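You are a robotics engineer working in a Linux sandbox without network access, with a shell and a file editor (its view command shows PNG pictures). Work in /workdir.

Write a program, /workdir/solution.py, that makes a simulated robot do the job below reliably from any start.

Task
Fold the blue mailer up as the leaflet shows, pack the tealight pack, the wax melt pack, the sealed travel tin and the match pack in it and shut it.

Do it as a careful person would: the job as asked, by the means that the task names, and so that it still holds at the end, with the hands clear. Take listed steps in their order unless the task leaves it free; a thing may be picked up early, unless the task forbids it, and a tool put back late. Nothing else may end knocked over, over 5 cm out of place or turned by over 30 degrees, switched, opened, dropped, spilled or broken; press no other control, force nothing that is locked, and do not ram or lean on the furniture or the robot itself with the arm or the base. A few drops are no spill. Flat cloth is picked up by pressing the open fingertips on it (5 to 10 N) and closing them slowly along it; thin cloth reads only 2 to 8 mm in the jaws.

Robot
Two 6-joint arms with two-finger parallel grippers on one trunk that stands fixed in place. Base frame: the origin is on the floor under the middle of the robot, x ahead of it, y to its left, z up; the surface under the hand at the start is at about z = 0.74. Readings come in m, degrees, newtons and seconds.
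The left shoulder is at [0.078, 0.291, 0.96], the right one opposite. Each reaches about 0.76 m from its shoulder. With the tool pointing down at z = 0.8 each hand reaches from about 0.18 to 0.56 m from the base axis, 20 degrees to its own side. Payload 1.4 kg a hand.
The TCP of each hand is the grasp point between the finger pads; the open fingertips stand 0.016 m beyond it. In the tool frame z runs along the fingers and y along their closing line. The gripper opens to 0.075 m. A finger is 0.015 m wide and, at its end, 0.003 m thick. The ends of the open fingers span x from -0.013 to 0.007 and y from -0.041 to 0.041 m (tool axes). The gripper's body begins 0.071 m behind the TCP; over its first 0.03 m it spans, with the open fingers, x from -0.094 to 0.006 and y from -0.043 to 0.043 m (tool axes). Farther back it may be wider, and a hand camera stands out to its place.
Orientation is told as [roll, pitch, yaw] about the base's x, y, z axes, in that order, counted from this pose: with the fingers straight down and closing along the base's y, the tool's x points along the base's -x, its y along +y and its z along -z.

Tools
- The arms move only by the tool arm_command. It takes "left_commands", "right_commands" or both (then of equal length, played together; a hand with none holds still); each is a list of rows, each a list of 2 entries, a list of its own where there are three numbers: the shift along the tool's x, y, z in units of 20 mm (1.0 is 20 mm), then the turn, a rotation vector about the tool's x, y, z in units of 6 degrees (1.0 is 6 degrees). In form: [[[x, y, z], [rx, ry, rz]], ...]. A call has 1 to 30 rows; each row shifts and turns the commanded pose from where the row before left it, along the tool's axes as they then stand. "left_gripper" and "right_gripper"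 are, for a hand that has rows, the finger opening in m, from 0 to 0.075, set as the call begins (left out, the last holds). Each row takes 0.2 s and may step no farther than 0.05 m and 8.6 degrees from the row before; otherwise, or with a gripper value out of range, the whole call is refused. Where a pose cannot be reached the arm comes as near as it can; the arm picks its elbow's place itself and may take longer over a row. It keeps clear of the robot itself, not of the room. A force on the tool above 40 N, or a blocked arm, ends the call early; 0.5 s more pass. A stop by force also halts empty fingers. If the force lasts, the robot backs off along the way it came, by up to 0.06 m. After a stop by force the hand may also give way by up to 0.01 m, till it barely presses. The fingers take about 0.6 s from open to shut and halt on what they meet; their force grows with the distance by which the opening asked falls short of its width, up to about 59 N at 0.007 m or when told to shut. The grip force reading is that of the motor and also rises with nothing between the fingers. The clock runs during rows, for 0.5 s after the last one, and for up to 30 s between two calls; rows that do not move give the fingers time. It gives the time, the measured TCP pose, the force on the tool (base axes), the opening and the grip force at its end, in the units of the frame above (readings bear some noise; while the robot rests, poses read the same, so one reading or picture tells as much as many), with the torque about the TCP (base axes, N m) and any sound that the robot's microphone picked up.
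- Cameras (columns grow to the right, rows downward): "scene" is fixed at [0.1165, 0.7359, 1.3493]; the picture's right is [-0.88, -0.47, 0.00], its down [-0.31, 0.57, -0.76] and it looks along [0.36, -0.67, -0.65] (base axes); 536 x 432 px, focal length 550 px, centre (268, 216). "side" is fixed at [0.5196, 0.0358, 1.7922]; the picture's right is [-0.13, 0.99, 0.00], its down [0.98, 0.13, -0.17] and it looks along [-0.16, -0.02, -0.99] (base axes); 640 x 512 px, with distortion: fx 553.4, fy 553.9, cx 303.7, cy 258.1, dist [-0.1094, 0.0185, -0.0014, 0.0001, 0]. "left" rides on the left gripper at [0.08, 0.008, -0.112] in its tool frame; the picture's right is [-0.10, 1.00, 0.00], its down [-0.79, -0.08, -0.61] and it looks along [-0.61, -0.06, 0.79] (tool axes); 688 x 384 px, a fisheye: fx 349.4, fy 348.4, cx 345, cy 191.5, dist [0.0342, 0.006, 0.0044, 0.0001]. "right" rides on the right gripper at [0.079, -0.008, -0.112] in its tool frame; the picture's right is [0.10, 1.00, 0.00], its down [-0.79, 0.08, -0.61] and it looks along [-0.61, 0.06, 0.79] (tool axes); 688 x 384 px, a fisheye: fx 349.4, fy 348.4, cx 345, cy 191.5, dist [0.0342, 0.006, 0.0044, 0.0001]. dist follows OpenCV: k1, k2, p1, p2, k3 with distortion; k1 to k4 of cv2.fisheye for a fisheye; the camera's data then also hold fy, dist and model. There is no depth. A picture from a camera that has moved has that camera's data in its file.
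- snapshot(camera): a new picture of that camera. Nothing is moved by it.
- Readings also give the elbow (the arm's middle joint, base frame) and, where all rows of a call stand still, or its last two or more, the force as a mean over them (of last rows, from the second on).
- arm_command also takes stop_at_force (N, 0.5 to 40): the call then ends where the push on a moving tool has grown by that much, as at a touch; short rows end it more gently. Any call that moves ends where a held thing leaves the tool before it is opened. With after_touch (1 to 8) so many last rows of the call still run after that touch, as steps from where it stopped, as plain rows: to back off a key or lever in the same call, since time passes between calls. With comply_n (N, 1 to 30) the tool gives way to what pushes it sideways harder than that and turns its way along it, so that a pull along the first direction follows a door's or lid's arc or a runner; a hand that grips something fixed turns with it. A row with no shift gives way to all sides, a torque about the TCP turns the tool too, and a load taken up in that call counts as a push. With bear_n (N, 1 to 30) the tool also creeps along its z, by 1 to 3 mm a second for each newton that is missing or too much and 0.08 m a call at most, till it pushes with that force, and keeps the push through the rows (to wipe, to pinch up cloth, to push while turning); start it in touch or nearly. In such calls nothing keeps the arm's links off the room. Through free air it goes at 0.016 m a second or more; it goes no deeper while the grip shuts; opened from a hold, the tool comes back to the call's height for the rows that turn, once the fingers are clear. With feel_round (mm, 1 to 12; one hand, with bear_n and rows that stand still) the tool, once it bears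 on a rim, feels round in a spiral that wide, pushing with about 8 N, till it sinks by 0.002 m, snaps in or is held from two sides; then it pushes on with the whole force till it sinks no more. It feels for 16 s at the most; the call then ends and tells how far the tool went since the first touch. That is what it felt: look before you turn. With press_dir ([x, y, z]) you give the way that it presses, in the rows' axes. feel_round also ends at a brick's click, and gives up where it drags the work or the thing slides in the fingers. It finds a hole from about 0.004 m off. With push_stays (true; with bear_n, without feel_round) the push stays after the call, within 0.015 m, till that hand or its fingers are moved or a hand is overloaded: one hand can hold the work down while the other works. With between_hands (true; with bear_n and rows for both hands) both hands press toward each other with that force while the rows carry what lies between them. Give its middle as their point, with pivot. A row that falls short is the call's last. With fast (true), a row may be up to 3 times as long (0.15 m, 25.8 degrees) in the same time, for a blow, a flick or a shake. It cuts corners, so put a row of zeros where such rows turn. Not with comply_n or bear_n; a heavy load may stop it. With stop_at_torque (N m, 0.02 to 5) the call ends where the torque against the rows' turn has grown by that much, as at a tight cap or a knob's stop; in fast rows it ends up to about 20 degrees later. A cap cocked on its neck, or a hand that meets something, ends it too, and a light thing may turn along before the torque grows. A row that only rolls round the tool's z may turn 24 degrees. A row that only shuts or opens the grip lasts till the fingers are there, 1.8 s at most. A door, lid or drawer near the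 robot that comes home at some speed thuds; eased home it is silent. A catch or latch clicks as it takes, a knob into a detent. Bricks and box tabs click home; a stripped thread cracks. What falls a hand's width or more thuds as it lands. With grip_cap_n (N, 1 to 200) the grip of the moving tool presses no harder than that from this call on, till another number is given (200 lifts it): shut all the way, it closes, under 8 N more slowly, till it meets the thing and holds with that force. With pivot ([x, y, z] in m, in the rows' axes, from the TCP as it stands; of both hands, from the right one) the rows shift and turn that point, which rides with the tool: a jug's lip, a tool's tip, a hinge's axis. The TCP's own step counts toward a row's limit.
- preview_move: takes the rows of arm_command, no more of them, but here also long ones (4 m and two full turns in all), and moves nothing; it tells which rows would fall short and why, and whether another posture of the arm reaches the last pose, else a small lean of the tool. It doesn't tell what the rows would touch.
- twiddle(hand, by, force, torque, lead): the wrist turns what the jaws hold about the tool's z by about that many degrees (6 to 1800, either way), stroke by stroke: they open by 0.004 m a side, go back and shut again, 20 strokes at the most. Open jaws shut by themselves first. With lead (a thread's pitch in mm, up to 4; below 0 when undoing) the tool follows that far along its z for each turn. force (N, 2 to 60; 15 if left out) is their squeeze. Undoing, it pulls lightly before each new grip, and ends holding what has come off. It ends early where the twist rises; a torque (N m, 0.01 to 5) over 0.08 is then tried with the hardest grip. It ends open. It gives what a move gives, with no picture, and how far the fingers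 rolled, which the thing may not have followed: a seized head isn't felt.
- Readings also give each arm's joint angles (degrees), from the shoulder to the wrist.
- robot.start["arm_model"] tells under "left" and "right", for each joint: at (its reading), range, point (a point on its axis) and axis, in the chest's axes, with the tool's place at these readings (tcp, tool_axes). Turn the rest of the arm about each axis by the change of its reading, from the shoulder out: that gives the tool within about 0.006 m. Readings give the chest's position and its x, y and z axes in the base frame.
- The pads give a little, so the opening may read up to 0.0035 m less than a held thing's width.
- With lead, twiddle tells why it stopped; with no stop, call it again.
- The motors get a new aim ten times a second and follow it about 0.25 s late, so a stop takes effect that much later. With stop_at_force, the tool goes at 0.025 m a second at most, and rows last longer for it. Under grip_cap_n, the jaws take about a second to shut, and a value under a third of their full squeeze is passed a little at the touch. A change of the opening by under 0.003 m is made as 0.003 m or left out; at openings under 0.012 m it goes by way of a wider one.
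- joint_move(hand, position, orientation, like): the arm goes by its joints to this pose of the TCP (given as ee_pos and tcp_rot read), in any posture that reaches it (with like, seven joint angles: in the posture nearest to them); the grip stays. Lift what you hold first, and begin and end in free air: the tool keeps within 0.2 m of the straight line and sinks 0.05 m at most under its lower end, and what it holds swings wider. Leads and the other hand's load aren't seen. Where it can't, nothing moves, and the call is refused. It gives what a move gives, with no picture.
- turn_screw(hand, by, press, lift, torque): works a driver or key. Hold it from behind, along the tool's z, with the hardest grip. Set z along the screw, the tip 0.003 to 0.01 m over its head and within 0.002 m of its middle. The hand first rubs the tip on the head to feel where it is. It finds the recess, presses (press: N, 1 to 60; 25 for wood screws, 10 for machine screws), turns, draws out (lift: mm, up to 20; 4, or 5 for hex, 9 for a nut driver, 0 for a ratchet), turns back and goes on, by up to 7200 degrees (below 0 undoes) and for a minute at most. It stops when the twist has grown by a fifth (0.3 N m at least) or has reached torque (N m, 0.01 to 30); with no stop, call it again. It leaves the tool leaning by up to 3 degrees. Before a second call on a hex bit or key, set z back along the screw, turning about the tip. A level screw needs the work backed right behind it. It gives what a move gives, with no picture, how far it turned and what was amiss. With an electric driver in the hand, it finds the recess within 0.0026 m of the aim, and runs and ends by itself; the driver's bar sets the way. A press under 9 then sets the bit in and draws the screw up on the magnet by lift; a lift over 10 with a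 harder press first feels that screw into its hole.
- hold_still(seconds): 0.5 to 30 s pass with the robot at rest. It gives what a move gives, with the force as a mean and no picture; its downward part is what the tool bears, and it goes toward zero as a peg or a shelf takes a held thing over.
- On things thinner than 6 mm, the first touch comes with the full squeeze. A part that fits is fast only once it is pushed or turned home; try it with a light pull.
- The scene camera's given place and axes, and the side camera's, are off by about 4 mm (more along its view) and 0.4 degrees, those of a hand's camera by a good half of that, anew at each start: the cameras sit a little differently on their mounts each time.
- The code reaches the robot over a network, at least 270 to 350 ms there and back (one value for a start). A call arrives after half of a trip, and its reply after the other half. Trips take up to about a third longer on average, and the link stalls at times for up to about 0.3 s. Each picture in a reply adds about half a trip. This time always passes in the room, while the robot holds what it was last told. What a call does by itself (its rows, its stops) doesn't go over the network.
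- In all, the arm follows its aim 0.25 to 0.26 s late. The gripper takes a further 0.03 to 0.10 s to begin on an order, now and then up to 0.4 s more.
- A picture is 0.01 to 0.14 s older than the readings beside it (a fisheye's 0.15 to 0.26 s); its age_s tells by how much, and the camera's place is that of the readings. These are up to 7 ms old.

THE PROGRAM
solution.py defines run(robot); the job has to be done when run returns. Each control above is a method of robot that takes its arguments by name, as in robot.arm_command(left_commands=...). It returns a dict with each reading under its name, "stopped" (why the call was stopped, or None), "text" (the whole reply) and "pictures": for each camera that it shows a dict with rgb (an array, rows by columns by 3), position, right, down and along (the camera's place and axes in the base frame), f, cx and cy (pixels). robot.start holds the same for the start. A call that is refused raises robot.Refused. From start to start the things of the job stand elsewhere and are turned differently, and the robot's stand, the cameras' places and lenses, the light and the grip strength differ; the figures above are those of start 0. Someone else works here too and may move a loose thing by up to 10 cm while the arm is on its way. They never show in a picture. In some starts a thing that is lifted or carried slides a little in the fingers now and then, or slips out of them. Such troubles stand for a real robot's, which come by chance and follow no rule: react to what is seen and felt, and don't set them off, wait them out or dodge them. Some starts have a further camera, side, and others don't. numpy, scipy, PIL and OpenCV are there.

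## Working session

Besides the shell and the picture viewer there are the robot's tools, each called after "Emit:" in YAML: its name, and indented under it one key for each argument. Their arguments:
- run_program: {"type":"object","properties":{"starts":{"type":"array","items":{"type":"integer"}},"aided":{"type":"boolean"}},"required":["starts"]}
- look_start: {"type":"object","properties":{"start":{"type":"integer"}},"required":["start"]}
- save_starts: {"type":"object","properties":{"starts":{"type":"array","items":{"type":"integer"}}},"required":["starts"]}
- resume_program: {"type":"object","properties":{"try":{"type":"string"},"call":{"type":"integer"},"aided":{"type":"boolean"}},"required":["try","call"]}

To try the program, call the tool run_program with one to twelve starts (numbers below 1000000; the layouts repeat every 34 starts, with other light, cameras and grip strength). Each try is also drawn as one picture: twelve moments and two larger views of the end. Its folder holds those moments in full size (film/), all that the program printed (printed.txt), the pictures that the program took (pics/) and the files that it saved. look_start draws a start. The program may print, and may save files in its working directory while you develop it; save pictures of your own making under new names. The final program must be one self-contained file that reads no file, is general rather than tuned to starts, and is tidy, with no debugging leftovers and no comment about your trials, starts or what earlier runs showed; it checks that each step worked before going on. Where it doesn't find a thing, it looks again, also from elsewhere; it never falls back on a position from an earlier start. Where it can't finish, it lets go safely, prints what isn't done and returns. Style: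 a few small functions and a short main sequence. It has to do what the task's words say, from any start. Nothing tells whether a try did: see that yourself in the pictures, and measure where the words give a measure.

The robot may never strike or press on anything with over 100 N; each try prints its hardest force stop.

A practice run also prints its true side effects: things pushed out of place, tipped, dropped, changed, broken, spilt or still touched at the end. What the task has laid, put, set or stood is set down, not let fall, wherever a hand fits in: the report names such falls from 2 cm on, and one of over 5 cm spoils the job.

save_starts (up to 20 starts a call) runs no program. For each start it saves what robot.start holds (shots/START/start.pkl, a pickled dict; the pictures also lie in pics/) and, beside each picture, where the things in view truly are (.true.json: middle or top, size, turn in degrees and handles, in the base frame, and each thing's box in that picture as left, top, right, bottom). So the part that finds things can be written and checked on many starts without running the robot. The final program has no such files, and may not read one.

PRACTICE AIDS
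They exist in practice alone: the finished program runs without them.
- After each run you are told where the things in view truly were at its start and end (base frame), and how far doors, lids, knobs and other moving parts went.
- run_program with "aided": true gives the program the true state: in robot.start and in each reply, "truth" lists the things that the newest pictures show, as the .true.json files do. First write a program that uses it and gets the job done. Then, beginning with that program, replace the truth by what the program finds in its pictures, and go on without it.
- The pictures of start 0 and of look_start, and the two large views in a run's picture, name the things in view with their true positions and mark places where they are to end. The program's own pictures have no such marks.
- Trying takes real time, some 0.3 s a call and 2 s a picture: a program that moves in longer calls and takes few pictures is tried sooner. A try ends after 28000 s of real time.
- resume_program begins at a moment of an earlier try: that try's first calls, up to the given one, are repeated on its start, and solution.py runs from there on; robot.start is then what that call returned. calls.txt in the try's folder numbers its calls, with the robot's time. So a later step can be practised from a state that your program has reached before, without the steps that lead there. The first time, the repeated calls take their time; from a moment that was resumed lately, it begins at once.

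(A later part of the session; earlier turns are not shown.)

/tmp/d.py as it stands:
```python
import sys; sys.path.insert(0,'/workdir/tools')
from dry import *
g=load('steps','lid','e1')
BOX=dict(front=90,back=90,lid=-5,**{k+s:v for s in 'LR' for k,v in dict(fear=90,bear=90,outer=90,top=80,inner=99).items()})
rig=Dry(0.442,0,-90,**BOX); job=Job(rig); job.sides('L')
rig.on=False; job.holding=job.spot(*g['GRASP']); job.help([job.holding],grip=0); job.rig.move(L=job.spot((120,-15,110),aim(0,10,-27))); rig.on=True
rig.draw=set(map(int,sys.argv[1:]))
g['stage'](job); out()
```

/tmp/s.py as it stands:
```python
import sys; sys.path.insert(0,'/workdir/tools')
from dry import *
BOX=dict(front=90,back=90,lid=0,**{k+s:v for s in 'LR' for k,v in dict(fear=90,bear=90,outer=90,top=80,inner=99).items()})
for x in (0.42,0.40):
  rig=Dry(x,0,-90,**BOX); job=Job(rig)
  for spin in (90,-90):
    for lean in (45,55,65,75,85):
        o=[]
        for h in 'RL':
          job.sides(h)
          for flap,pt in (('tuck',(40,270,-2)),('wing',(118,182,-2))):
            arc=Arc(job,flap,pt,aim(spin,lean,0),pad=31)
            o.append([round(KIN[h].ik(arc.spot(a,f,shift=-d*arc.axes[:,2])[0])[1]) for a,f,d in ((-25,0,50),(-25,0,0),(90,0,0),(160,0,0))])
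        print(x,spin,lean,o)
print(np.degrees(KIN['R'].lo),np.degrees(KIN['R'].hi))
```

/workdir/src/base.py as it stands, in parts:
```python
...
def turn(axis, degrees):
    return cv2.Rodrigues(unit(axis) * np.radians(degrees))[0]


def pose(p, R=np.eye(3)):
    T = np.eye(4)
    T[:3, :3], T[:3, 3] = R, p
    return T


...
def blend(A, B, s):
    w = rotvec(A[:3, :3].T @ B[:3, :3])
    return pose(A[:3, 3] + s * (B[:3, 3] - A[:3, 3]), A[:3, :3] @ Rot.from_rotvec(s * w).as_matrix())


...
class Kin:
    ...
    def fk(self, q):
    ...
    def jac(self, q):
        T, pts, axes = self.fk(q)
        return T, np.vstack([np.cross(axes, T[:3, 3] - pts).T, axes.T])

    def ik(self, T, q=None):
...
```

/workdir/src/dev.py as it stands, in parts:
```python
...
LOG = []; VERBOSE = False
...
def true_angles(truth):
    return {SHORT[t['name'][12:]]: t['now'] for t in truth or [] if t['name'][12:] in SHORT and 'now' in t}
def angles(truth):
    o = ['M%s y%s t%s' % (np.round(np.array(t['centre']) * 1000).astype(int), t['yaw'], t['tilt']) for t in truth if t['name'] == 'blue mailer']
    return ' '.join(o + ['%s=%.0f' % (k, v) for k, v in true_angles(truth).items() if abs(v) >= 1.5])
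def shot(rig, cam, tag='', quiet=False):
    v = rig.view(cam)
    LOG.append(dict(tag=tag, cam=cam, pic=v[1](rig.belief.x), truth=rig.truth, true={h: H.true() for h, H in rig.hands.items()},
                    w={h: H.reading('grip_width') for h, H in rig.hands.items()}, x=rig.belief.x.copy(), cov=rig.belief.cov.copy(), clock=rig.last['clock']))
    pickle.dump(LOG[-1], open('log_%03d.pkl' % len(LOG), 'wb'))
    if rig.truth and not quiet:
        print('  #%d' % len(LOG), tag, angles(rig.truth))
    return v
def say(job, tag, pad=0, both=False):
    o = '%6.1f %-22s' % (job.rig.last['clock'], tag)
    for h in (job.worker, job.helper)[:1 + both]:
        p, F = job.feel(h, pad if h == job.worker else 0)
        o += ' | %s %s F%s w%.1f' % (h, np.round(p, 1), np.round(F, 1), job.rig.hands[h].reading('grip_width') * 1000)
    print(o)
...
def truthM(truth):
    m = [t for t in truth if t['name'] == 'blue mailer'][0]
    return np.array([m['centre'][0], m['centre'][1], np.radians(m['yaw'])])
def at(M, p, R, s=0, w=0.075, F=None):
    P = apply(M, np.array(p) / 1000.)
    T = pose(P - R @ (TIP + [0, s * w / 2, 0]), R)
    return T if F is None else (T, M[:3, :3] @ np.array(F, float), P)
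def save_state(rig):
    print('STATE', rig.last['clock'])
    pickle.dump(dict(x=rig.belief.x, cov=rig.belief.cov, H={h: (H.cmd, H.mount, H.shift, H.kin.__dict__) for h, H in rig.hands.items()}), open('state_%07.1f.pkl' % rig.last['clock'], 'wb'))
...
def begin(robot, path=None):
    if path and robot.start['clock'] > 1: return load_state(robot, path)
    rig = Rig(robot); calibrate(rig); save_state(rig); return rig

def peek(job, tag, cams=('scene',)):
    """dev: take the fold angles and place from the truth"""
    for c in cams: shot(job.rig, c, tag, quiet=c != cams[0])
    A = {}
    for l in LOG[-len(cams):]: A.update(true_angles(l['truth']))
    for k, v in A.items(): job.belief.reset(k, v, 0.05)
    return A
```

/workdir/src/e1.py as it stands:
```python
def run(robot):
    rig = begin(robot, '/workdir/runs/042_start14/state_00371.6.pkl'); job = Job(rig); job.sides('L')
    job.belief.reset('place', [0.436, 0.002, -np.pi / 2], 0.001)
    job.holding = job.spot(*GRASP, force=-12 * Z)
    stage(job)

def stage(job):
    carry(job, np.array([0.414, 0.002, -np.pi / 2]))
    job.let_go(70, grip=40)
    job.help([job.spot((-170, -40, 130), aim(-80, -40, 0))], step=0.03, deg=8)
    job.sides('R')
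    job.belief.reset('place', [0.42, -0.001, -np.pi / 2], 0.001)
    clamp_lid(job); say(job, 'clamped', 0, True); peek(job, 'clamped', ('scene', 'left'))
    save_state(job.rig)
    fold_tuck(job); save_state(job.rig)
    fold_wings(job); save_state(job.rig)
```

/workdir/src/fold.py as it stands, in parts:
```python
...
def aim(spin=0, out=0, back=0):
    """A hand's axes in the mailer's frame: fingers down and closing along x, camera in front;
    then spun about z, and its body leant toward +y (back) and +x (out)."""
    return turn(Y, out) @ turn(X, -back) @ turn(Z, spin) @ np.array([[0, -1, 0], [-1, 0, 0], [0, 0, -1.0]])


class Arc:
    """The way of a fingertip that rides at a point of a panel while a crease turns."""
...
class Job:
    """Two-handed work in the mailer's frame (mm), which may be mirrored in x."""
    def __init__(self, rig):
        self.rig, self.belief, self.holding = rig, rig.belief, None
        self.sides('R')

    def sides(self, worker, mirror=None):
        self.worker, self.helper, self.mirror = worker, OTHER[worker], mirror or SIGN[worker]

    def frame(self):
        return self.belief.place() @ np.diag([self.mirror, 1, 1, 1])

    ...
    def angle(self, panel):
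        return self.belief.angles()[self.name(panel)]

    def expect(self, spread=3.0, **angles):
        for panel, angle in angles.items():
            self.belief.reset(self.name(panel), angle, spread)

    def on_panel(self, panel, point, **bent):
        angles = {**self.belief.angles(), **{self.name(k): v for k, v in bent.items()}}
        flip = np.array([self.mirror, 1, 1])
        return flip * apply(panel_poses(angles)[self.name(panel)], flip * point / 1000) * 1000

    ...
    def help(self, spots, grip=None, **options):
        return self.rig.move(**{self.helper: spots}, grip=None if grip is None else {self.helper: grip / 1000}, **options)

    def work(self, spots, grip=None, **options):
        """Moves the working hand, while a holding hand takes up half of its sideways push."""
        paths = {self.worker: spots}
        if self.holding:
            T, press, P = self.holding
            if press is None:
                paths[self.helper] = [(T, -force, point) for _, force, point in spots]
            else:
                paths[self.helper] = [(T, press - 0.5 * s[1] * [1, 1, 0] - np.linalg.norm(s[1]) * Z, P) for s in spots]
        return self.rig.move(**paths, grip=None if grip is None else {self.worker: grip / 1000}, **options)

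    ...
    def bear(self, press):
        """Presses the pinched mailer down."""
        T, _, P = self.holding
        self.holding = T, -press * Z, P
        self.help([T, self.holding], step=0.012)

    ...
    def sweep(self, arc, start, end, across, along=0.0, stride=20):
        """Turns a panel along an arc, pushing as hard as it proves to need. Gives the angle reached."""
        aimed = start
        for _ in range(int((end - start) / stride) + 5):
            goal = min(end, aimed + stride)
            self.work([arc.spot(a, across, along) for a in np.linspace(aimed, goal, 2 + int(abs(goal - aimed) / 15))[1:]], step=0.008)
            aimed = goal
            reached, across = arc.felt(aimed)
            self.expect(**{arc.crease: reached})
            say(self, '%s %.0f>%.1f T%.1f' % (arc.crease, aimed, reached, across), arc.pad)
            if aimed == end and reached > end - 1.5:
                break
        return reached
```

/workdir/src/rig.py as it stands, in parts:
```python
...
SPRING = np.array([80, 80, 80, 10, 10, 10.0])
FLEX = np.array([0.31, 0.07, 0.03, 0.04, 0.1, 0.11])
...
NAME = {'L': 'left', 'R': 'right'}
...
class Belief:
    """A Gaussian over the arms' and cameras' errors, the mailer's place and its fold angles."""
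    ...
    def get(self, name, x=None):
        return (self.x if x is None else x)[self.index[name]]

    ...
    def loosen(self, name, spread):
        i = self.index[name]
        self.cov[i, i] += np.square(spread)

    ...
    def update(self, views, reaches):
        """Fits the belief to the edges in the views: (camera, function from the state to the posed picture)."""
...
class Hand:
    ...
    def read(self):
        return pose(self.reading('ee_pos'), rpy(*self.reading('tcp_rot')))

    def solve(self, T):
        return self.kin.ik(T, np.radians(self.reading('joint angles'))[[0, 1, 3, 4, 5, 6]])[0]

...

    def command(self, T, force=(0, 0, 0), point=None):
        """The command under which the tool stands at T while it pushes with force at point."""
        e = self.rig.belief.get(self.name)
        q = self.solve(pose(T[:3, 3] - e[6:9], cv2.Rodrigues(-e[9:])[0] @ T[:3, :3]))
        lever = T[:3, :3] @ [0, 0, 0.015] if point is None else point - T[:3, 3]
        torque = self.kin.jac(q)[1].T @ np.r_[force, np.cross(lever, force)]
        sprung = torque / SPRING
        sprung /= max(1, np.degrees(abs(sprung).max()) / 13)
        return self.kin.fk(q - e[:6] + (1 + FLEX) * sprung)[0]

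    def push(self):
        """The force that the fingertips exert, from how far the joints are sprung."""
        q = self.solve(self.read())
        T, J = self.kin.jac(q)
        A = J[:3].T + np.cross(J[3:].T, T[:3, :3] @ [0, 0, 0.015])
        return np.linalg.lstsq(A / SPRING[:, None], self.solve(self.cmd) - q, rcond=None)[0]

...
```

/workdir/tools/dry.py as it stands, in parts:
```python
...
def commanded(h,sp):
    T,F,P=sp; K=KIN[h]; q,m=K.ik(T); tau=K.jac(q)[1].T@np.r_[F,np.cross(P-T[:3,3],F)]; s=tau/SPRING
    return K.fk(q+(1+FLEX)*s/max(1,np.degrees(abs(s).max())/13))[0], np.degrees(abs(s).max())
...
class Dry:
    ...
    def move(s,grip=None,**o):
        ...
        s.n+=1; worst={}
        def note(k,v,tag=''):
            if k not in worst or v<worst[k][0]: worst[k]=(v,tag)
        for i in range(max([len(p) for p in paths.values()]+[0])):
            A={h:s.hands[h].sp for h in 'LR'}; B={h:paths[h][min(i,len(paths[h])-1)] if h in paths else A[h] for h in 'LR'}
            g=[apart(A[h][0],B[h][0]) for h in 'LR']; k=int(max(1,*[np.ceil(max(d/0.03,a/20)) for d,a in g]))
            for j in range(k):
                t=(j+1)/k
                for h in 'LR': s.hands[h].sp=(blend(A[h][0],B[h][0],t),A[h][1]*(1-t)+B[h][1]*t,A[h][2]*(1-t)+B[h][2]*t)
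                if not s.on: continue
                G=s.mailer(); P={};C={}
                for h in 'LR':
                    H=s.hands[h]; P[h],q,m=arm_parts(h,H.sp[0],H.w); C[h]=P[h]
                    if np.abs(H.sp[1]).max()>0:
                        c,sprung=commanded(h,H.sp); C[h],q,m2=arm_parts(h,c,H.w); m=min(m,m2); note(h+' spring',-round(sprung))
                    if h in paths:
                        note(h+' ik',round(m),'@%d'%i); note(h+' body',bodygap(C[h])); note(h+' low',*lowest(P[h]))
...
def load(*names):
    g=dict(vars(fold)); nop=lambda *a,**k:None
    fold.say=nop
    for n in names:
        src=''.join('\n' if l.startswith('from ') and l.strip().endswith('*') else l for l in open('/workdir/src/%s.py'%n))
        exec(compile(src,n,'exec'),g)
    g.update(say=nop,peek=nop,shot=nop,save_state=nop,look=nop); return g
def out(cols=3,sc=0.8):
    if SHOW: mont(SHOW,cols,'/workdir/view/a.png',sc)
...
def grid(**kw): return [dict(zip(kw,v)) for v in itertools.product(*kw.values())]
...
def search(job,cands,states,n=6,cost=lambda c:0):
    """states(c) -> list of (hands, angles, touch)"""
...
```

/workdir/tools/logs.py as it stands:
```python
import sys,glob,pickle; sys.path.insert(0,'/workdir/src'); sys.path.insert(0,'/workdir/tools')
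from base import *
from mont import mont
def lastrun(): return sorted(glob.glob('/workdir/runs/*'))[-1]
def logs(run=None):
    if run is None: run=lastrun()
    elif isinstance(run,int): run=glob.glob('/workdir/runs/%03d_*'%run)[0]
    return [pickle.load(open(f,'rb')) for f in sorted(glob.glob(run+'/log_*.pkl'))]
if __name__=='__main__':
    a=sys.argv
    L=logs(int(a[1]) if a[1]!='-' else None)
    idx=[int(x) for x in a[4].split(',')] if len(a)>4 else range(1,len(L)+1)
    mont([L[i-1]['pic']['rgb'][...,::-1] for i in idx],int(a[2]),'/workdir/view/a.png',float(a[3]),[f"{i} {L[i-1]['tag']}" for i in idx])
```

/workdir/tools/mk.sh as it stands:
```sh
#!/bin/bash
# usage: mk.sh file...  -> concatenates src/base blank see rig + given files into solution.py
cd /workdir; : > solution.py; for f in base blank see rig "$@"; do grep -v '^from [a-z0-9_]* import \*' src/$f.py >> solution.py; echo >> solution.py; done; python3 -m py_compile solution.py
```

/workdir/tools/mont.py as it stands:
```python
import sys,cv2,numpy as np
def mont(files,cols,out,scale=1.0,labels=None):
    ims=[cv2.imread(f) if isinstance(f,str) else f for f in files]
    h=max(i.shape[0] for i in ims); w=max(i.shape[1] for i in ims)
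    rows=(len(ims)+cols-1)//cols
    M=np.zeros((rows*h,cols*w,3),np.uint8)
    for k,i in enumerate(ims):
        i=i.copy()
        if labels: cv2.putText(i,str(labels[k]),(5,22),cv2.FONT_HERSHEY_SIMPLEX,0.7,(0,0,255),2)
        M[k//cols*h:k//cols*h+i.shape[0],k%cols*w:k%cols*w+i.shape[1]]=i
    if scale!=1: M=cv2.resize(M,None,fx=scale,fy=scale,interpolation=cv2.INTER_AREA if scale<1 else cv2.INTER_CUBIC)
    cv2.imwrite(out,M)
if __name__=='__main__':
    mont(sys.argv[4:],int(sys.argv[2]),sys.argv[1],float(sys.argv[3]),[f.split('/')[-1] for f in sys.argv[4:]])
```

View /workdir/view/a.png

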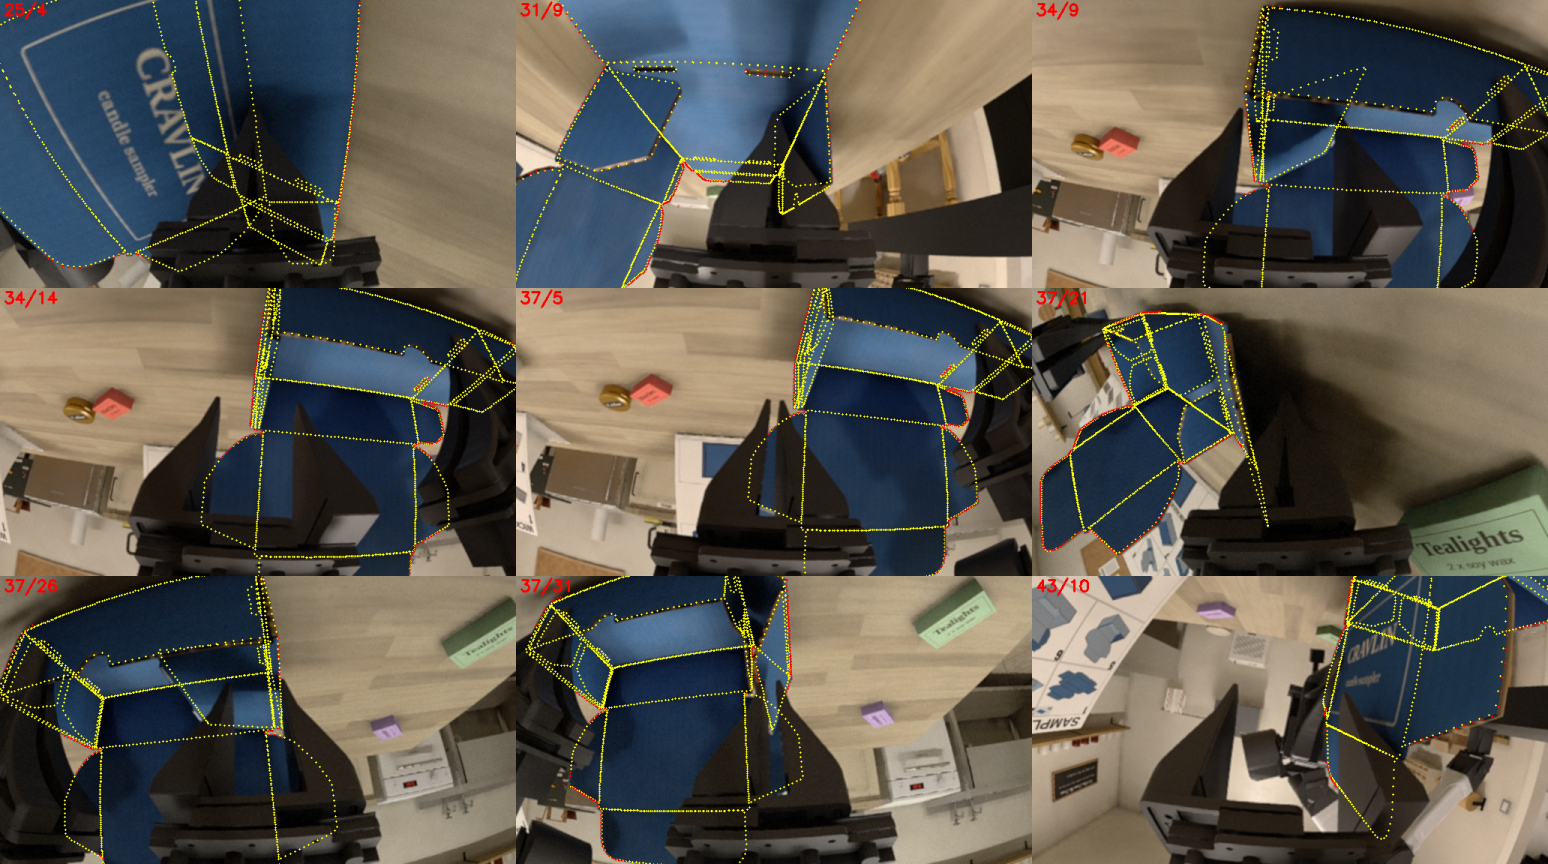

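```bash
cd /workdir; python3 - <<'E'
import pickle,numpy as np,sys
sys.path.insert(0,'src')
from rig import *
S=pickle.load(open('runs/022_start14/state_00039.1.pkl','rb')); B=Belief(); B.x=S['x']; print(B.get('place'),np.degrees(B.get('place')[2]), np.sqrt(np.diag(S['cov']))[B.index['place']])
s=open('src/rig.py').read()
a=s.index("    def command(self"); b=s.index("    def push(self")
s=s[:a]+'''    def command(self, T, *loads):
        """The command under which the tool stands at T while it exerts the loads: force, point, force, point ..."""
        e = self.rig.belief.get(self.name)
        q = self.solve(pose(T[:3, 3] - e[6:9], cv2.Rodrigues(-e[9:])[0] @ T[:3, :3]))
        wrench = sum((np.r_[force, np.cross(point - T[:3, 3], force)] for force, point in zip(loads[::2], loads[1::2])), np.zeros(6))
        sprung = self.kin.jac(q)[1].T @ wrench / SPRING
        sprung /= max(1, np.degrees(abs(sprung).max()) / 13)
        return self.kin.fk(q - e[:6] + (1 + FLEX) * sprung)[0]

'''+s[b:]
open('src/rig.py','w').write(s)
s=open('src/fold.py').read()
s=s.replace("""            if press is None:
                paths[self.helper] = [(T, -force, point) for _, force, point in spots]
""","""            if self.braced:
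                paths[self.helper] = [(T, press, P, -force, point) for _, force, point in spots]
""").replace("self.rig, self.belief, self.holding = rig, rig.belief, None","self.rig, self.belief, self.holding, self.braced = rig, rig.belief, None, False")
s=s.replace("goal = min(end, aimed + stride)\n","goal = min(end, aimed + stride, reached + stride + 5)\n").replace("        aimed = start\n","        aimed = reached = start\n").replace("int((end - start) / stride) + 5","int((end - start) / stride) + 8")
s=s.replace("(arc.crease, aimed, reached, across), arc.pad)","(arc.crease, aimed, reached, across), arc.pad, self.braced)")
s+='''
    def look(self, tag, cameras=None, moved=0.003):
        """Corrects the belief by pictures."""
        cameras = cameras or (NAME[self.worker], NAME[self.helper], 'scene')
        self.belief.loosen('place', (moved, moved, 6 * moved))
        for hand in NAME.values():
            self.belief.loosen(hand, [0] * 6 + [0.001] * 3 + [0.003] * 3)
        n = self.belief.update([shot(self.rig, c, tag, True) for c in cameras], (20, 10, 5, 2))
        compare(self, tag, n, len(cameras))
'''
open('src/fold.py','w').write(s)
s=open('src/dev.py').read()
s+='''
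def compare(job, tag, n, k):
    A, M, B = {}, None, job.belief
    for l in LOG[-k:]:
        A.update(true_angles(l['truth']))
        M = next((truthM([t]) for t in l['truth'] or [] if t['name'] == 'blue mailer'), M)
    p, mine = B.get('place'), B.angles()
    o = '  #%d %s n%d at %.0f %.0f %.1f' % (len(LOG), tag, n, p[0] * 1000, p[1] * 1000, np.degrees(p[2]))
    if M is not None:
        o += ' err %.0f %.0f %.0f' % (*(p - M)[:2] * 1000, (np.degrees(p[2] - M[2]) + 180) % 360 - 180)
    for f, v in mine.items():
        if abs(A.get(f, v) - v) > 2.5 or abs(v - SEEN.get(f, v)) > 2.5:
            o += ' %s=%.0f(%s)' % (f, v, '%.0f' % A[f] if f in A else '?')
    SEEN.update(mine)
    print(o)
SEEN = {}
'''
open('src/dev.py','w').write(s)
s=open('tools/dry.py').read()
s=s.replace("T,F,P=sp; K=KIN[h]; q,m=K.ik(T); tau=K.jac(q)[1].T@np.r_[F,np.cross(P-T[:3,3],F)]","T=sp[0]; K=KIN[h]; q,m=K.ik(T); tau=K.jac(q)[1].T@sum(np.r_[F,np.cross(P-T[:3,3],F)] for F,P in zip(sp[1::2],sp[2::2]))")
s=s.replace("s.hands[h].sp=(blend(A[h][0],B[h][0],t),A[h][1]*(1-t)+B[h][1]*t,A[h][2]*(1-t)+B[h][2]*t)","s.hands[h].sp=(blend(A[h][0],B[h][0],t),A[h][1]*(1-t)+B[h][1]*t,A[h][2]*(1-t)+B[h][2]*t,*B[h][3:])")
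s=s.replace("    fold.say=nop\n","    fold.say=nop; Job.look=nop\n")
open('tools/dry.py','w').write(s)
E
cat > src/lid.py <<'E'
from steps import *

LEAN = 66


def clamp_lid(job):
    """The helping hand takes the lid and its flat wing from the side."""
    axes = aim(-90, -LEAN, 0)
    job.help([job.spot(job.on_panel('lid', (-64, 158, 1)) - 85 * axes[:, 2], axes)], grip=50, step=0.03, deg=8)
    job.look('clamp', moved=0.008)
    job.help([job.spot(job.on_panel('lid', (-64, 158, 1)), axes)], step=0.02)
    job.expect(lid=0)
    job.holding, job.braced = job.spot(job.on_panel('lid', (-64, 158, 1)), axes), True
    job.help([job.holding], grip=0, wait=3)
    job.bear(7)


def double_over(job, flap, point, axes, force, end, width=62):
    """Sweeps a flap of the lid round with the front finger and squeezes it onto the lid."""
    arc = Arc(job, flap, point, axes, pad=width / 2)
    job.work([arc.spot(-38, shift=(60, 0, 15))], grip=width, step=0.03, deg=8)
    job.look('ready')
    arc = Arc(job, flap, point, axes, pad=width / 2)
    job.work([arc.spot(-38), arc.spot(-20)], step=0.02)
    job.sweep(arc, -15, 70, force)
    job.expect(15, **{flap: 70}); job.look('half')
    job.sweep(arc, 70, 135, force)
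    job.expect(15, **{flap: 135}); job.look('swept')
    spot = job.spot(arc.at(132) * (1, 0, 1) + (0, 58 - end / 2, 0), axes)
    job.work([spot], grip=end, wait=4)
    job.expect(**{flap: 170})
    say(job, 'squeezed', 0, True); job.look('squeezed')
    return arc, spot


def release(job, arc, flap):
    job.work([arc.spot(135)], grip=2 * arc.pad, wait=1)
    job.expect(**{flap: 100})
    job.work([arc.spot(a) for a in (110, 85)] + [arc.spot(85, shift=-70 * arc.axes[:, 2])], step=0.015)
    job.expect(10, **{flap: 92})
    job.look('rest')


def fold_tuck(job):
    arc, _ = double_over(job, 'tuck', (35, 272, -2), aim(90, 58, 0), 6, 0)
    release(job, arc, 'tuck')


def fold_wings(job):
    arc, spot = double_over(job, 'wing', (118, 166, -2), aim(90, LEAN, 0), 5, 0)
    job.help([job.holding[0]], grip=50, wait=2)
    job.help([job.holding[0] @ pose(-0.085 * Z)], step=0.02)
    job.sides(job.helper)
    job.holding = spot
    job.bear(7)
    arc, _ = double_over(job, 'wing', (118, 166, -2), aim(90, LEAN, 0), 5, 0)
    release(job, arc, 'wing')
E
python3 - <<'E'
s=open('/workdir/src/e1.py').read()
s=s.replace("say(job, 'clamped', 0, True); peek(job, 'clamped', ('scene', 'left'))","say(job, 'clamped', 0, True)").replace("    fold_wings(job); save_state(job.rig)\n","")
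s=s.replace("    clamp_lid(job)","    job.expect(1, back=90, front=90, lid=-5, **{k + h: v for h in 'LR' for k, v in dict(fear=90, bear=90, outer=90, top=80, inner=99).items()})\n    clamp_lid(job)")
open('/workdir/src/e1.py','w').write(s)
E
python3 /tmp/d.py | grep -E 'ik|cmdLR|body|spring|Err'; tools/mk.sh dev fold steps lid e1
```

```text
[ 0.43209732 -0.08267826  0.03287224] 1.8834406636533958 [0.00164328 0.00167184 0.004015  ]
13 double_over:25 L lid:f=0(@0) L spring=-10 L tuck:f=10(@0) L wingL:f=0(@0) L wingL:rail=5(@0) R tuck:f=0(@0)
```

Emit:
resume_program:
  try: "042_start14"
  call: 215
  aided: true

```text
start 14: the program ran to its end; ended at 427 s after 43 calls; force stops 0; side effects: sampler box lid is still touched; sampler box left dust is still touched; sampler box flap is still touched; picture: runs/044_start14/film.png
truly, at the start (base frame, m): blue mailer middle [0.435, -0.082, 0.741], turned 2.0 degrees; tealight pack middle [0.445, 0.307, 0.749], turned 145.0 degrees; blue mailer inside top [0.435, -0.078, 0.743], turned 2.0 degrees; wax melt pack middle [0.692, 0.286, 0.749], turned -147.0 degrees; sealed travel tin middle [0.583, -0.344, 0.75], turned 106.0 degrees; match pack middle [0.487, -0.296, 0.748], turned 131.0 degrees; blue votive cup middle [0.39, -0.51, 0.766], turned -90.0 degrees; green votive cup middle [0.39, -0.61, 0.766], turned -90.0 degrees; white votive cup middle [0.49, -0.51, 0.766], turned -90.0 degrees; red votive cup middle [0.49, -0.61, 0.766], turned -90.0 degrees; blue mailer left lid wing middle [0.325, 0.09, 0.741], turned to 0.0 degrees (shut 90.0, open 0.0); blue mailer left back ear middle [0.316, 0.001, 0.741], turned to 0.0 degrees (shut 90.0, open 0.0); blue mailer lid middle [0.429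, 0.093, 0.741], turned to -0.0 degrees (shut 90.0, open 0.0); blue mailer left inner wall middle [0.249, -0.089, 0.741], turned to -0.0 degrees (shut 90.0, open 0.0); blue mailer left wall top middle [0.281, -0.088, 0.741], turned to -0.0 degrees (shut 90.0, open 0.0); blue mailer tuck flap middle [0.426, 0.175, 0.741], turned to -0.0 degrees (shut 90.0, open 0.0)
truly, at the end (base frame, m): blue mailer middle [0.425, -0.007, 0.741], turned -91.0 degrees; tealight pack middle [0.445, 0.307, 0.749], turned 145.0 degrees; blue mailer inside top [0.429, -0.007, 0.743], turned -91.0 degrees; wax melt pack middle [0.692, 0.286, 0.749], turned -147.0 degrees; sealed travel tin middle [0.583, -0.344, 0.75], turned 106.0 degrees; match pack middle [0.56, -0.277, 0.748], turned 130.0 degrees; blue mailer left lid wing middle [0.485, 0.095, 0.858], turned to 0.1 degrees (shut 90.0, open 0.0); blue mailer left wall top middle [0.427, 0.083, 0.8], turned to 80.2 degrees (shut 90.0, open 0.0); blue mailer lid middle [0.484, -0.008, 0.857], turned to -0.5 degrees (shut 90.0, open 0.0); blue mailer tuck flap middle [0.479, -0.008, 0.889], turned to 169.0 degrees (shut 90.0, open 0.0); blue mailer left inner wall middle [0.427, 0.079, 0.772], turned to 99.0 degrees (shut 90.0, open 0.0); blue mailer left outer wall middle [0.427, 0.086, 0.771], turned to 89.6 degrees (shut 90.0, open 0.0); blue mailer right lid wing middle [0.482, -0.111, 0.858], turned to 0.0 degrees (shut 90.0, open 0.0); blue mailer back wall middle [0.484, -0.008, 0.771], turned to 90.4 degrees (shut 90.0, open 0.0); blue mailer left front ear middle [0.394, 0.083, 0.769], turned to 89.5 degrees (shut 90.0, open 0.0); blue mailer front wall middle [0.366, -0.006, 0.77], turned to 90.1 degrees (shut 90.0, open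 0.0)
truly, parts that move: blue mailer left lid wing turns from 90 (shut) to 0 (open) degrees: 0 at the start, 0 to 0.6 on the way, 0.1 at the end; blue mailer left back ear turns from 90 (shut) to 0 (open) degrees: 0 at the start, 0 to 89.5 on the way, 89.5 at the end; blue mailer lid turns from 90 (shut) to 0 (open) degrees: -0 at the start, -5.4 to 0.9 on the way, -0.5 at the end; blue mailer left inner wall turns from 90 (shut) to 0 (open) degrees: -0 at the start, -0 to 99 on the way, 99 at the end; blue mailer left wall top turns from 90 (shut) to 0 (open) degrees: -0 at the start, -0 to 80.2 on the way, 80.2 at the end; blue mailer tuck flap turns from 90 (shut) to 0 (open) degrees: -0 at the start, -0 to 169.7 on the way, 169 at the end; blue mailer front wall turns from 90 (shut) to 0 (open) degrees: 90.1 at the start, 90.1 to 90.2 on the way, 90.1 at the end; blue mailer right inner wall turns from 90 (shut) to 0 (open) degrees: 98.9 at the start, 98.9 to 98.9 on the way, 98.9 at the end
  #3 clamp n340 at 418 -1 -90.8 err -3 -1 -1
 392.2 clamped                | R [168.9 -41.8 129.6] F[-0.4  0.  -0.3] w40.3 | L [-61.1  63.9 104.2] F[ 0.2  0.8 -7.4] w2.3
STATE 392.2
  #6 ready n226 at 423 -5 -91.0 err -4 3 -0 lid=-2(0)
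 400.4 tuck 5>17.3 T5.2       | R [ 34.9  56.1 214.2] F[ 0.5 -5.2 -0.4] w61.6 | L [-66.2  58.8 103.6] F[-4.2  2.5 -7.4] w2.3
 402.0 tuck 25>21.7 T4.8      | R [ 35.   52.7 214.6] F[ 0.2 -4.3 -2.5] w61.6 | L [-66.9  58.9 103.5] F[-2.8  1.9 -4.9] w2.3
 403.6 tuck 45>30.0 T5.3      | R [ 34.5  46.6 213.2] F[-0.  -3.8 -4.6] w61.6 | L [-67.7  59.  103. ] F[-1.6  1.3 -3.1] w2.3
 404.8 tuck 55>44.8 T5.5      | R [ 34.2  36.9 207.8] F[-0.5 -2.6 -5.6] w61.9 | L [-67.4  59.  103.5] F[-1.2  1.  -1.8] w2.3
 406.1 tuck 70>66.9 T5.4      | R [ 35.4  26.6 194.8] F[-0.7 -0.7 -5.8] w61.9 | L [-66.9  59.  103.3] F[-0.7  0.2 -0.5] w2.3
 407.1 tuck 70>67.2 T5.3      | R [ 35.   26.6 194.6] F[-0.6 -0.7 -5.7] w61.9 | L [-67.6  59.3 103.5] F[-0.6  0.1 -0.7] w2.3
 408.1 tuck 70>68.1 T5.1      | R [ 35.2  26.5 193.9] F[-0.5 -0.6 -5.4] w61.9 | L [-67.6  59.3 103.4] F[-0.6  0.1 -0.8] w2.3
 409.1 tuck 70>72.2 T4.7      | R [ 34.8  25.4 191.1] F[ 0.4 -1.1 -4.7] w61.9 | L [-67.5  59.2 103.2] F[-0.5  0.3 -1. ] w2.3
  #9 half n280 at 423 -6 -91.1 err -3 1 1 tuck=75(72)
 412.3 tuck 90>105.2 T4.6     | R [ 42.5  13.  166. ] F[-1.4  1.5 -4.4] w62.3 | L [-67.5  59.7 103.2] F[ 0.1 -1.5  1.2] w2.3
 413.9 tuck 110>116.2 T4.7    | R [ 42.7  15.6 156.6] F[-2.7  3.2 -3.9] w62.3 | L [-66.5  58.9 103.5] F[ 1.  -1.6 -1. ] w2.3
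 415.5 tuck 130>136.8 T4.0    | R [ 42.5  26.  141.9] F[-1.6  3.1 -2.6] w62.3 | L [-67.3  59.3 103.5] F[ 1.4 -3.  -1.8] w2.3
 416.5 tuck 135>140.5 T3.4    | R [ 42.6  28.2 139.6] F[-1.7  3.  -1.9] w62.3 | L [-66.9  58.6 103.4] F[ 1.5 -2.3 -2.9] w2.3
  #12 swept n283 at 423 -7 -90.9 err -3 1 0 tuck=140(142)
 420.1 squeezed               | R [ 42.   52.7 138.4] F[-0.8  0.2  1.6] w9.1 | L [-67.5  57.1 103.4] F[-0.   0.6 -7.5] w2.3
  #15 squeezed n261 at 422 -7 -91.3 err -3 0 -0 tuck=170(170)
  #18 rest n254 at 422 -7 -91.3 err -3 0 -0 tuck=92(169)
STATE 425.5
```

```bash
cd /workdir; python3 tools/logs.py - 2 1.0 13,14,16,17
```

```text
(no output)
```

View /workdir/view/a.png

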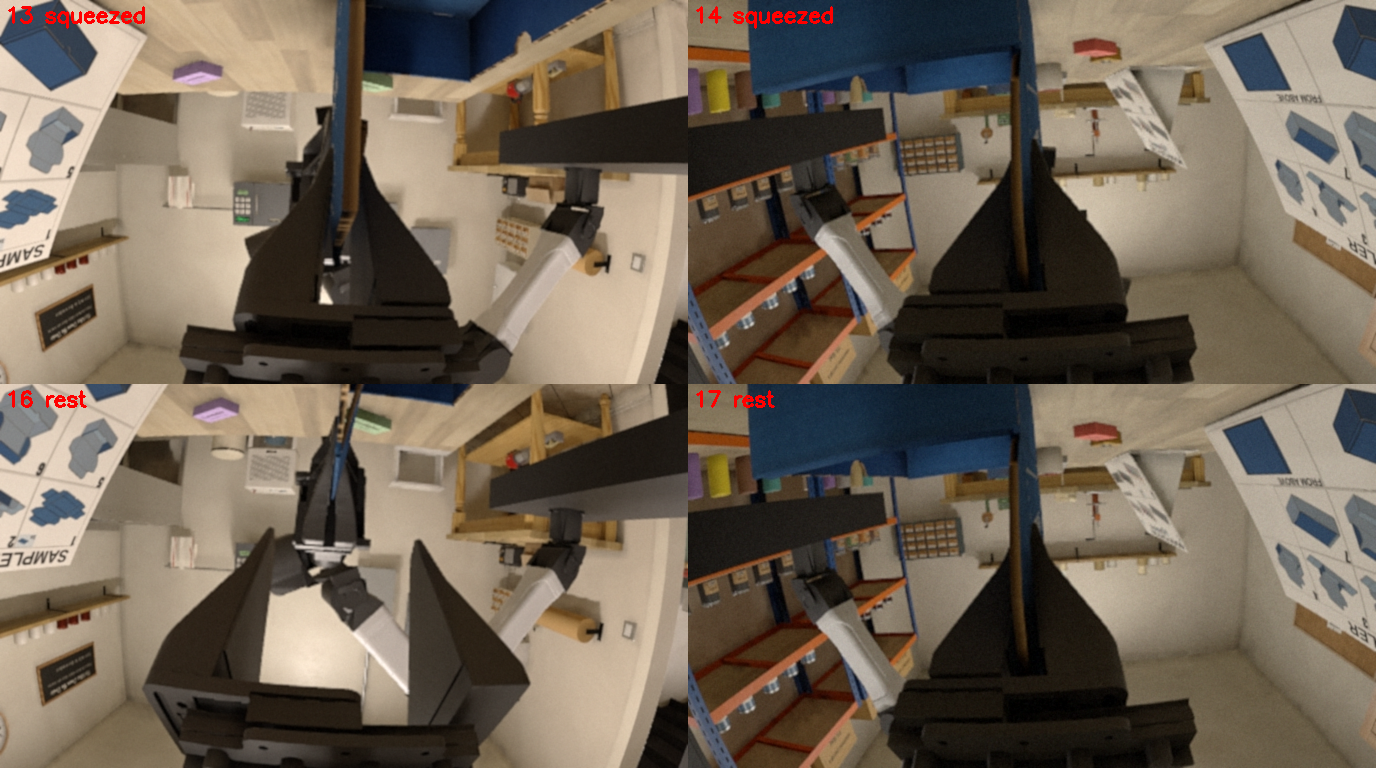

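```bash
cd /workdir; tail -1 runs/044_start14/calls.txt; python3 - <<'E'
s=open('src/lid.py').read()
s=s.replace("(-64, 158, 1)","(-64, 146, 1)").replace("LEAN = 66","LEAN = 68").replace("(118, 166, -2)","(118, 164, -2)")
s=s.replace("""    job.sweep(arc, -15, 70, force)
    job.expect(15, **{flap: 70}); job.look('half')
    job.sweep(arc, 70, 135, force)
    job.expect(15, **{flap: 135}); job.look('swept')
""","""    job.sweep(arc, -15, 130, force)
""").replace("say(job, 'squeezed', 0, True); job.look('squeezed')","say(job, 'squeezed', 0, True)")
s+='''

def lower_lid(job):
    """The hand that has the lid brings it half way down and lets go."""
    T, M = job.holding[0], job.frame()

    def swung(angle):
        return M @ pose(HINGE - turn(X, angle) @ HINGE, turn(X, angle)) @ np.linalg.inv(M) @ T
    job.holding, job.braced = None, False
    job.help([swung(a) for a in (0, 15, 30, 45, 55, 40, 28)], step=0.012)
    job.expect(lid=28)
    job.help([swung(28)], grip=50, wait=2)
    job.help([swung(28) @ pose(-0.08 * Z)], step=0.015)
    job.expect(8, lid=28, wingL=92, wingR=92)
    job.look('lowered', moved=0.005)


HINGE = np.array([0, 0.059, 0.0593])


def shut_lid(job):
    arc = Arc(job, 'lid', (25, 192, -2), aim(90, 30, 10))
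    start = job.angle('lid')
    job.work([arc.spot(start - 25, shift=(70, 0, 50))], grip=0, step=0.03, deg=8)
    job.work([arc.spot(start - 25), arc.spot(start - 8)], step=0.02)
    job.sweep(arc, start, 56, 2.5)

    def guide(lid, tuck, force):
        return Arc(job, 'tuck', (-25, 258, -2), aim(-45, -30, -40), lid=lid).spot(tuck, force)
    job.help([guide(56, 30, 0)], grip=0, step=0.03, deg=8)
    job.look('half shut', moved=0.005)
    lid = job.angle('lid')
    job.help([guide(lid, 80, 0), guide(lid, 115, 3)], step=0.008)
    job.expect(8, tuck=112)
    say(job, 'guided', 0, True); job.look('guided', moved=0.005)
    job.rig.move(**{job.worker: [arc.spot(a, 3) for a in (62, 67, 72)], job.helper: [guide(a, 113, 3) for a in (62, 67, 72)]}, step=0.006)
    job.expect(8, lid=72, tuck=105)
    say(job, 'entered', 0, True); job.look('entered', moved=0.005)
    job.help([guide(65, 60, 0), guide(56, 30, 0)], step=0.015)
    job.sweep(arc, 72, 90, 4, stride=10)
    job.work([arc.spot(90, 12)], step=0.008, wait=2)
    job.expect(5, lid=90, tuck=90)
    say(job, 'pressed'); job.look('pressed')
    job.work([arc.spot(90), arc.spot(90, shift=(30, 0, 70))], step=0.01, wait=5)
    job.look('shut')
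'''
open('src/lid.py','w').write(s)
E
cat > src/e1.py <<'E'
def run(robot):
    rig = begin(robot, '/workdir/runs/044_start14/state_00425.5.pkl'); job = Job(rig); job.sides('R')
    stage(job)

def stage(job):
    axes = aim(-90, -66, 0); T = job.spot(job.on_panel('lid', (-64, 158, 1)), axes)[0]
    job.help([T], grip=50, wait=2); job.help([T @ pose(-0.085 * Z)]); job.expect(10, tuck=95)
    clamp_lid(job); say(job, 'clamped', 0, True)
    fold_wings(job); save_state(job.rig)
    lower_lid(job); save_state(job.rig)
    shut_lid(job)
E
cat > /tmp/d.py <<'E'
import sys; sys.path.insert(0,'/workdir/tools')
from dry import *
g=load('steps','lid','e1')
BOX=dict(front=90,back=90,lid=0,tuck=95,**{k+s:v for s in 'LR' for k,v in dict(fear=90,bear=90,outer=90,top=80,inner=99).items()})
rig=Dry(0.422,0,-90,**BOX); job=Job(rig); job.sides('R')
rig.draw=set(map(int,sys.argv[1:]))
g['stage'](job); out()
E
python3 /tmp/d.py 36 45 49| sed 's/[LR] \(lid\|wing.\):f=0(@.)//g' | awk 'NF>2'
```

```text
258 426.6 s snapshot
 1 stage:7 L lid:f=9(@0) L tuck:f=8(@0)  L wingL:rail=5(@0)
 4 clamp_lid:11 L wingL:rail=1(@0)
 5 clamp_lid:14   L wingL:rail=1(@0)
 6 clamp_lid:15   L wingL:rail=1(@0)
 7 double_over:21   L wingL:rail=1(@0)
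 8 double_over:24   L wingL:rail=1(@0) R wingR:f=4(@1)
 9 double_over:25  L spring=-10  L wingL:rail=1(@0) 
10 double_over:25  L spring=-10  L wingL:rail=1(@0) R wingR:f=1(@0)
11 double_over:25   L wingL:rail=1(@0) 
12 double_over:25   L wingL:rail=1(@0) 
13 double_over:25   L wingL:rail=1(@0) 
14 double_over:25   L wingL:rail=1(@0) 
15 double_over:25   L wingL:rail=1(@0) R tuck:f=8(@1) 
16 double_over:25   L wingL:rail=1(@0) R tuck:f=6(@0) 
17 double_over:27   L wingL:rail=1(@0)  R tuck:f=5(@0) 
18 fold_wings:48 L wingL:rail=1(@0)
20 fold_wings:52  R tuck:f=5(@0) 
21 double_over:21  R tuck:f=5(@0) 
22 double_over:24 L wingL:f=4(@1)  R tuck:f=5(@0) 
23 double_over:25   R spring=-11 R tuck:f=5(@0) 
24 double_over:25 L wingL:f=1(@0)  R spring=-10 R tuck:f=5(@0) 
25 double_over:25   R tuck:f=5(@0) 
26 double_over:25   R tuck:f=5(@0) 
27 double_over:25   R tuck:f=5(@0) 
28 double_over:25   R tuck:f=5(@0) 
29 double_over:25 L tuck:f=8(@1)   R tuck:f=5(@0) 
30 double_over:25 L tuck:f=6(@0)   R tuck:f=5(@0) 
31 double_over:27  L tuck:f=5(@0)   R tuck:f=5(@0) 
32 release:34 L tuck:f=3(@0)  R tuck:f=5(@0) 
33 release:36   R tuck:f=5(@0) 
34 lower_lid:64  R tuck:f=5(@0) 
35 lower_lid:66 R tuck:f=5(@0)
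37 shut_lid:78 L ik=-2(@0)
38 shut_lid:79 L ik=2(@0) L lid:f=9(@1)
39 shut_lid:80  L tuck:f=0(@1)
41 shut_lid:84 LR=36(rail/f-1@0) R lid:f=1(@0) R tuck:f=2(@0) R wingR:f=8(@0) cmdLR=30(rail/f+1@0)
42 shut_lid:87 LR=21(rail/rail@1) R lid:f=1(@1) R tuck:f=0(@1) cmdLR=12(rail/rail@1)
43 shut_lid:90  LR=22(rail/rail@0) R front:f=5(@2) R lid:f=6(@0) R tuck:f=0(@0) cmdLR=8(rail/rail@2)
44 shut_lid:93 LR=25(rail/rail@0) R lid:f=4(@0) R tuck:f=2(@0) cmdLR=19(rail/f+1@0)
45 shut_lid:94  LR=23(rail/f+1@0) cmdLR=19(rail/f+1@0)
46 shut_lid:94  LR=21(rail/f+1@0) cmdLR=19(rail/f+1@0)
47 shut_lid:95  LR=21(rail/f+1@0) cmdLR=18(rail/f+1@0)
48 shut_lid:98  LR=21(rail/f+1@0) cmdLR=21(rail/f+1@0)
```

```bash
cd /workdir; cat > /tmp/s.py <<'E'
import sys; sys.path.insert(0,'/workdir/tools')
from dry import *
BOX=dict(front=90,back=90,lid=0,tuck=95,**{k+s:v for s in 'LR' for k,v in dict(fear=90,bear=90,outer=90,top=80,inner=99,wing=92).items()})
rig=Dry(0.422,0,-90,**BOX); job=Job(rig); job.sides('L')
def st(c):
    arc=Arc(job,'lid',(c['x'],192,-2),aim(c['spin'],c['out'],c['back']))
    return [({'L':(arc.spot(a),0)},dict(lid=b),{'L':['lid'] if a==b else []}) for a,b in ((8,25),(28,28),(56,56),(90,90))]
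search(job,grid(x=(45,),spin=(0,30,60,90),out=(25,40,55),back=(-10,0,15)),st,6)
def st(c):
    arc=Arc(job,'lid',(45,192,-2),aim(60,40,0))
    g=lambda lid,t:Arc(job,'tuck',(c['x'],258,-2),aim(c['spin'],c['out'],c['back']),lid=lid).spot(t)
    return [({'L':(arc.spot(l),0),'R':(g(l,t),0)},dict(lid=l,tuck=max(t,95)),{'R':['tuck'] if t>95 else []}) for l,t in ((72,113),(56,113),(56,55))]
search(job,grid(x=(-35,),spin=(0,-30,-60,-90),out=(-25,-40,-55),back=(-20,-35,-50)),st,6)
E
python3 /tmp/s.py
```

```text
  28 {x: 45, spin: 0, out: 25, back: 0} {ik: 24, card: 14, _c: f+1/wingL}
  20 {x: 45, spin: 30, out: 25, back: 0} {ik: 23, card: 10, _c: f-1/tuck}
  20 {x: 45, spin: 30, out: 40, back: 0} {ik: 37, card: 10, _c: f-1/tuck}
  20 {x: 45, spin: 90, out: 55, back: 15} {ik: 16, card: 10, _c: f-1/wingL, low: 50}
  16 {x: 45, spin: 0, out: 40, back: 0} {ik: 37, card: 8, _c: f+1/wingL}
  16 {x: 45, spin: 30, out: 55, back: 0} {ik: 36, card: 8, _c: f+1/wingL, low: 78}
  14 {x: -35, spin: -90, out: -25, back: -50} {ik: 35, body: 48, low: 84, card: 7, _c: f+1/front}
  10 {x: -35, spin: -90, out: -25, back: -35} {ik: 41, body: 94, card: 5, _c: f-1/lid}
  10 {x: -35, spin: -90, out: -40, back: -50} {ik: 27, body: 44, low: 65, card: 5, _c: f+1/front}
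  8 {x: -35, spin: -90, out: -40, back: -35} {ik: 31, body: 88, low: 84, card: 4, _c: f-1/lid}
  8 {x: -35, spin: -90, out: -55, back: -35} {ik: 22, body: 62, low: 45, card: 4, _c: f-1/lid}
  8 {x: -35, spin: -90, out: -55, back: -50} {ik: 16, body: 31, low: 31, card: 4, _c: f+1/front}
```

```bash
cd /workdir; python3 - <<'E'
s=open('src/lid.py').read()
s=s.replace("(-64, 146, 1)","(-67, 150, 1)").replace("LEAN = 68","LEAN = 70").replace("(25, 192, -2), aim(90, 30, 10)","(45, 192, -2), aim(30, 35, 0)").replace("(-25, 258, -2), aim(-45, -30, -40)","(-35, 258, -2), aim(-90, -28, -50)").replace("start - 25","start - 20")
open('src/lid.py','w').write(s)
E
python3 /tmp/d.py | grep -E 'ik|cmdLR|body|Err'; tools/mk.sh dev fold steps lid e1
```

```text
(no output)
```

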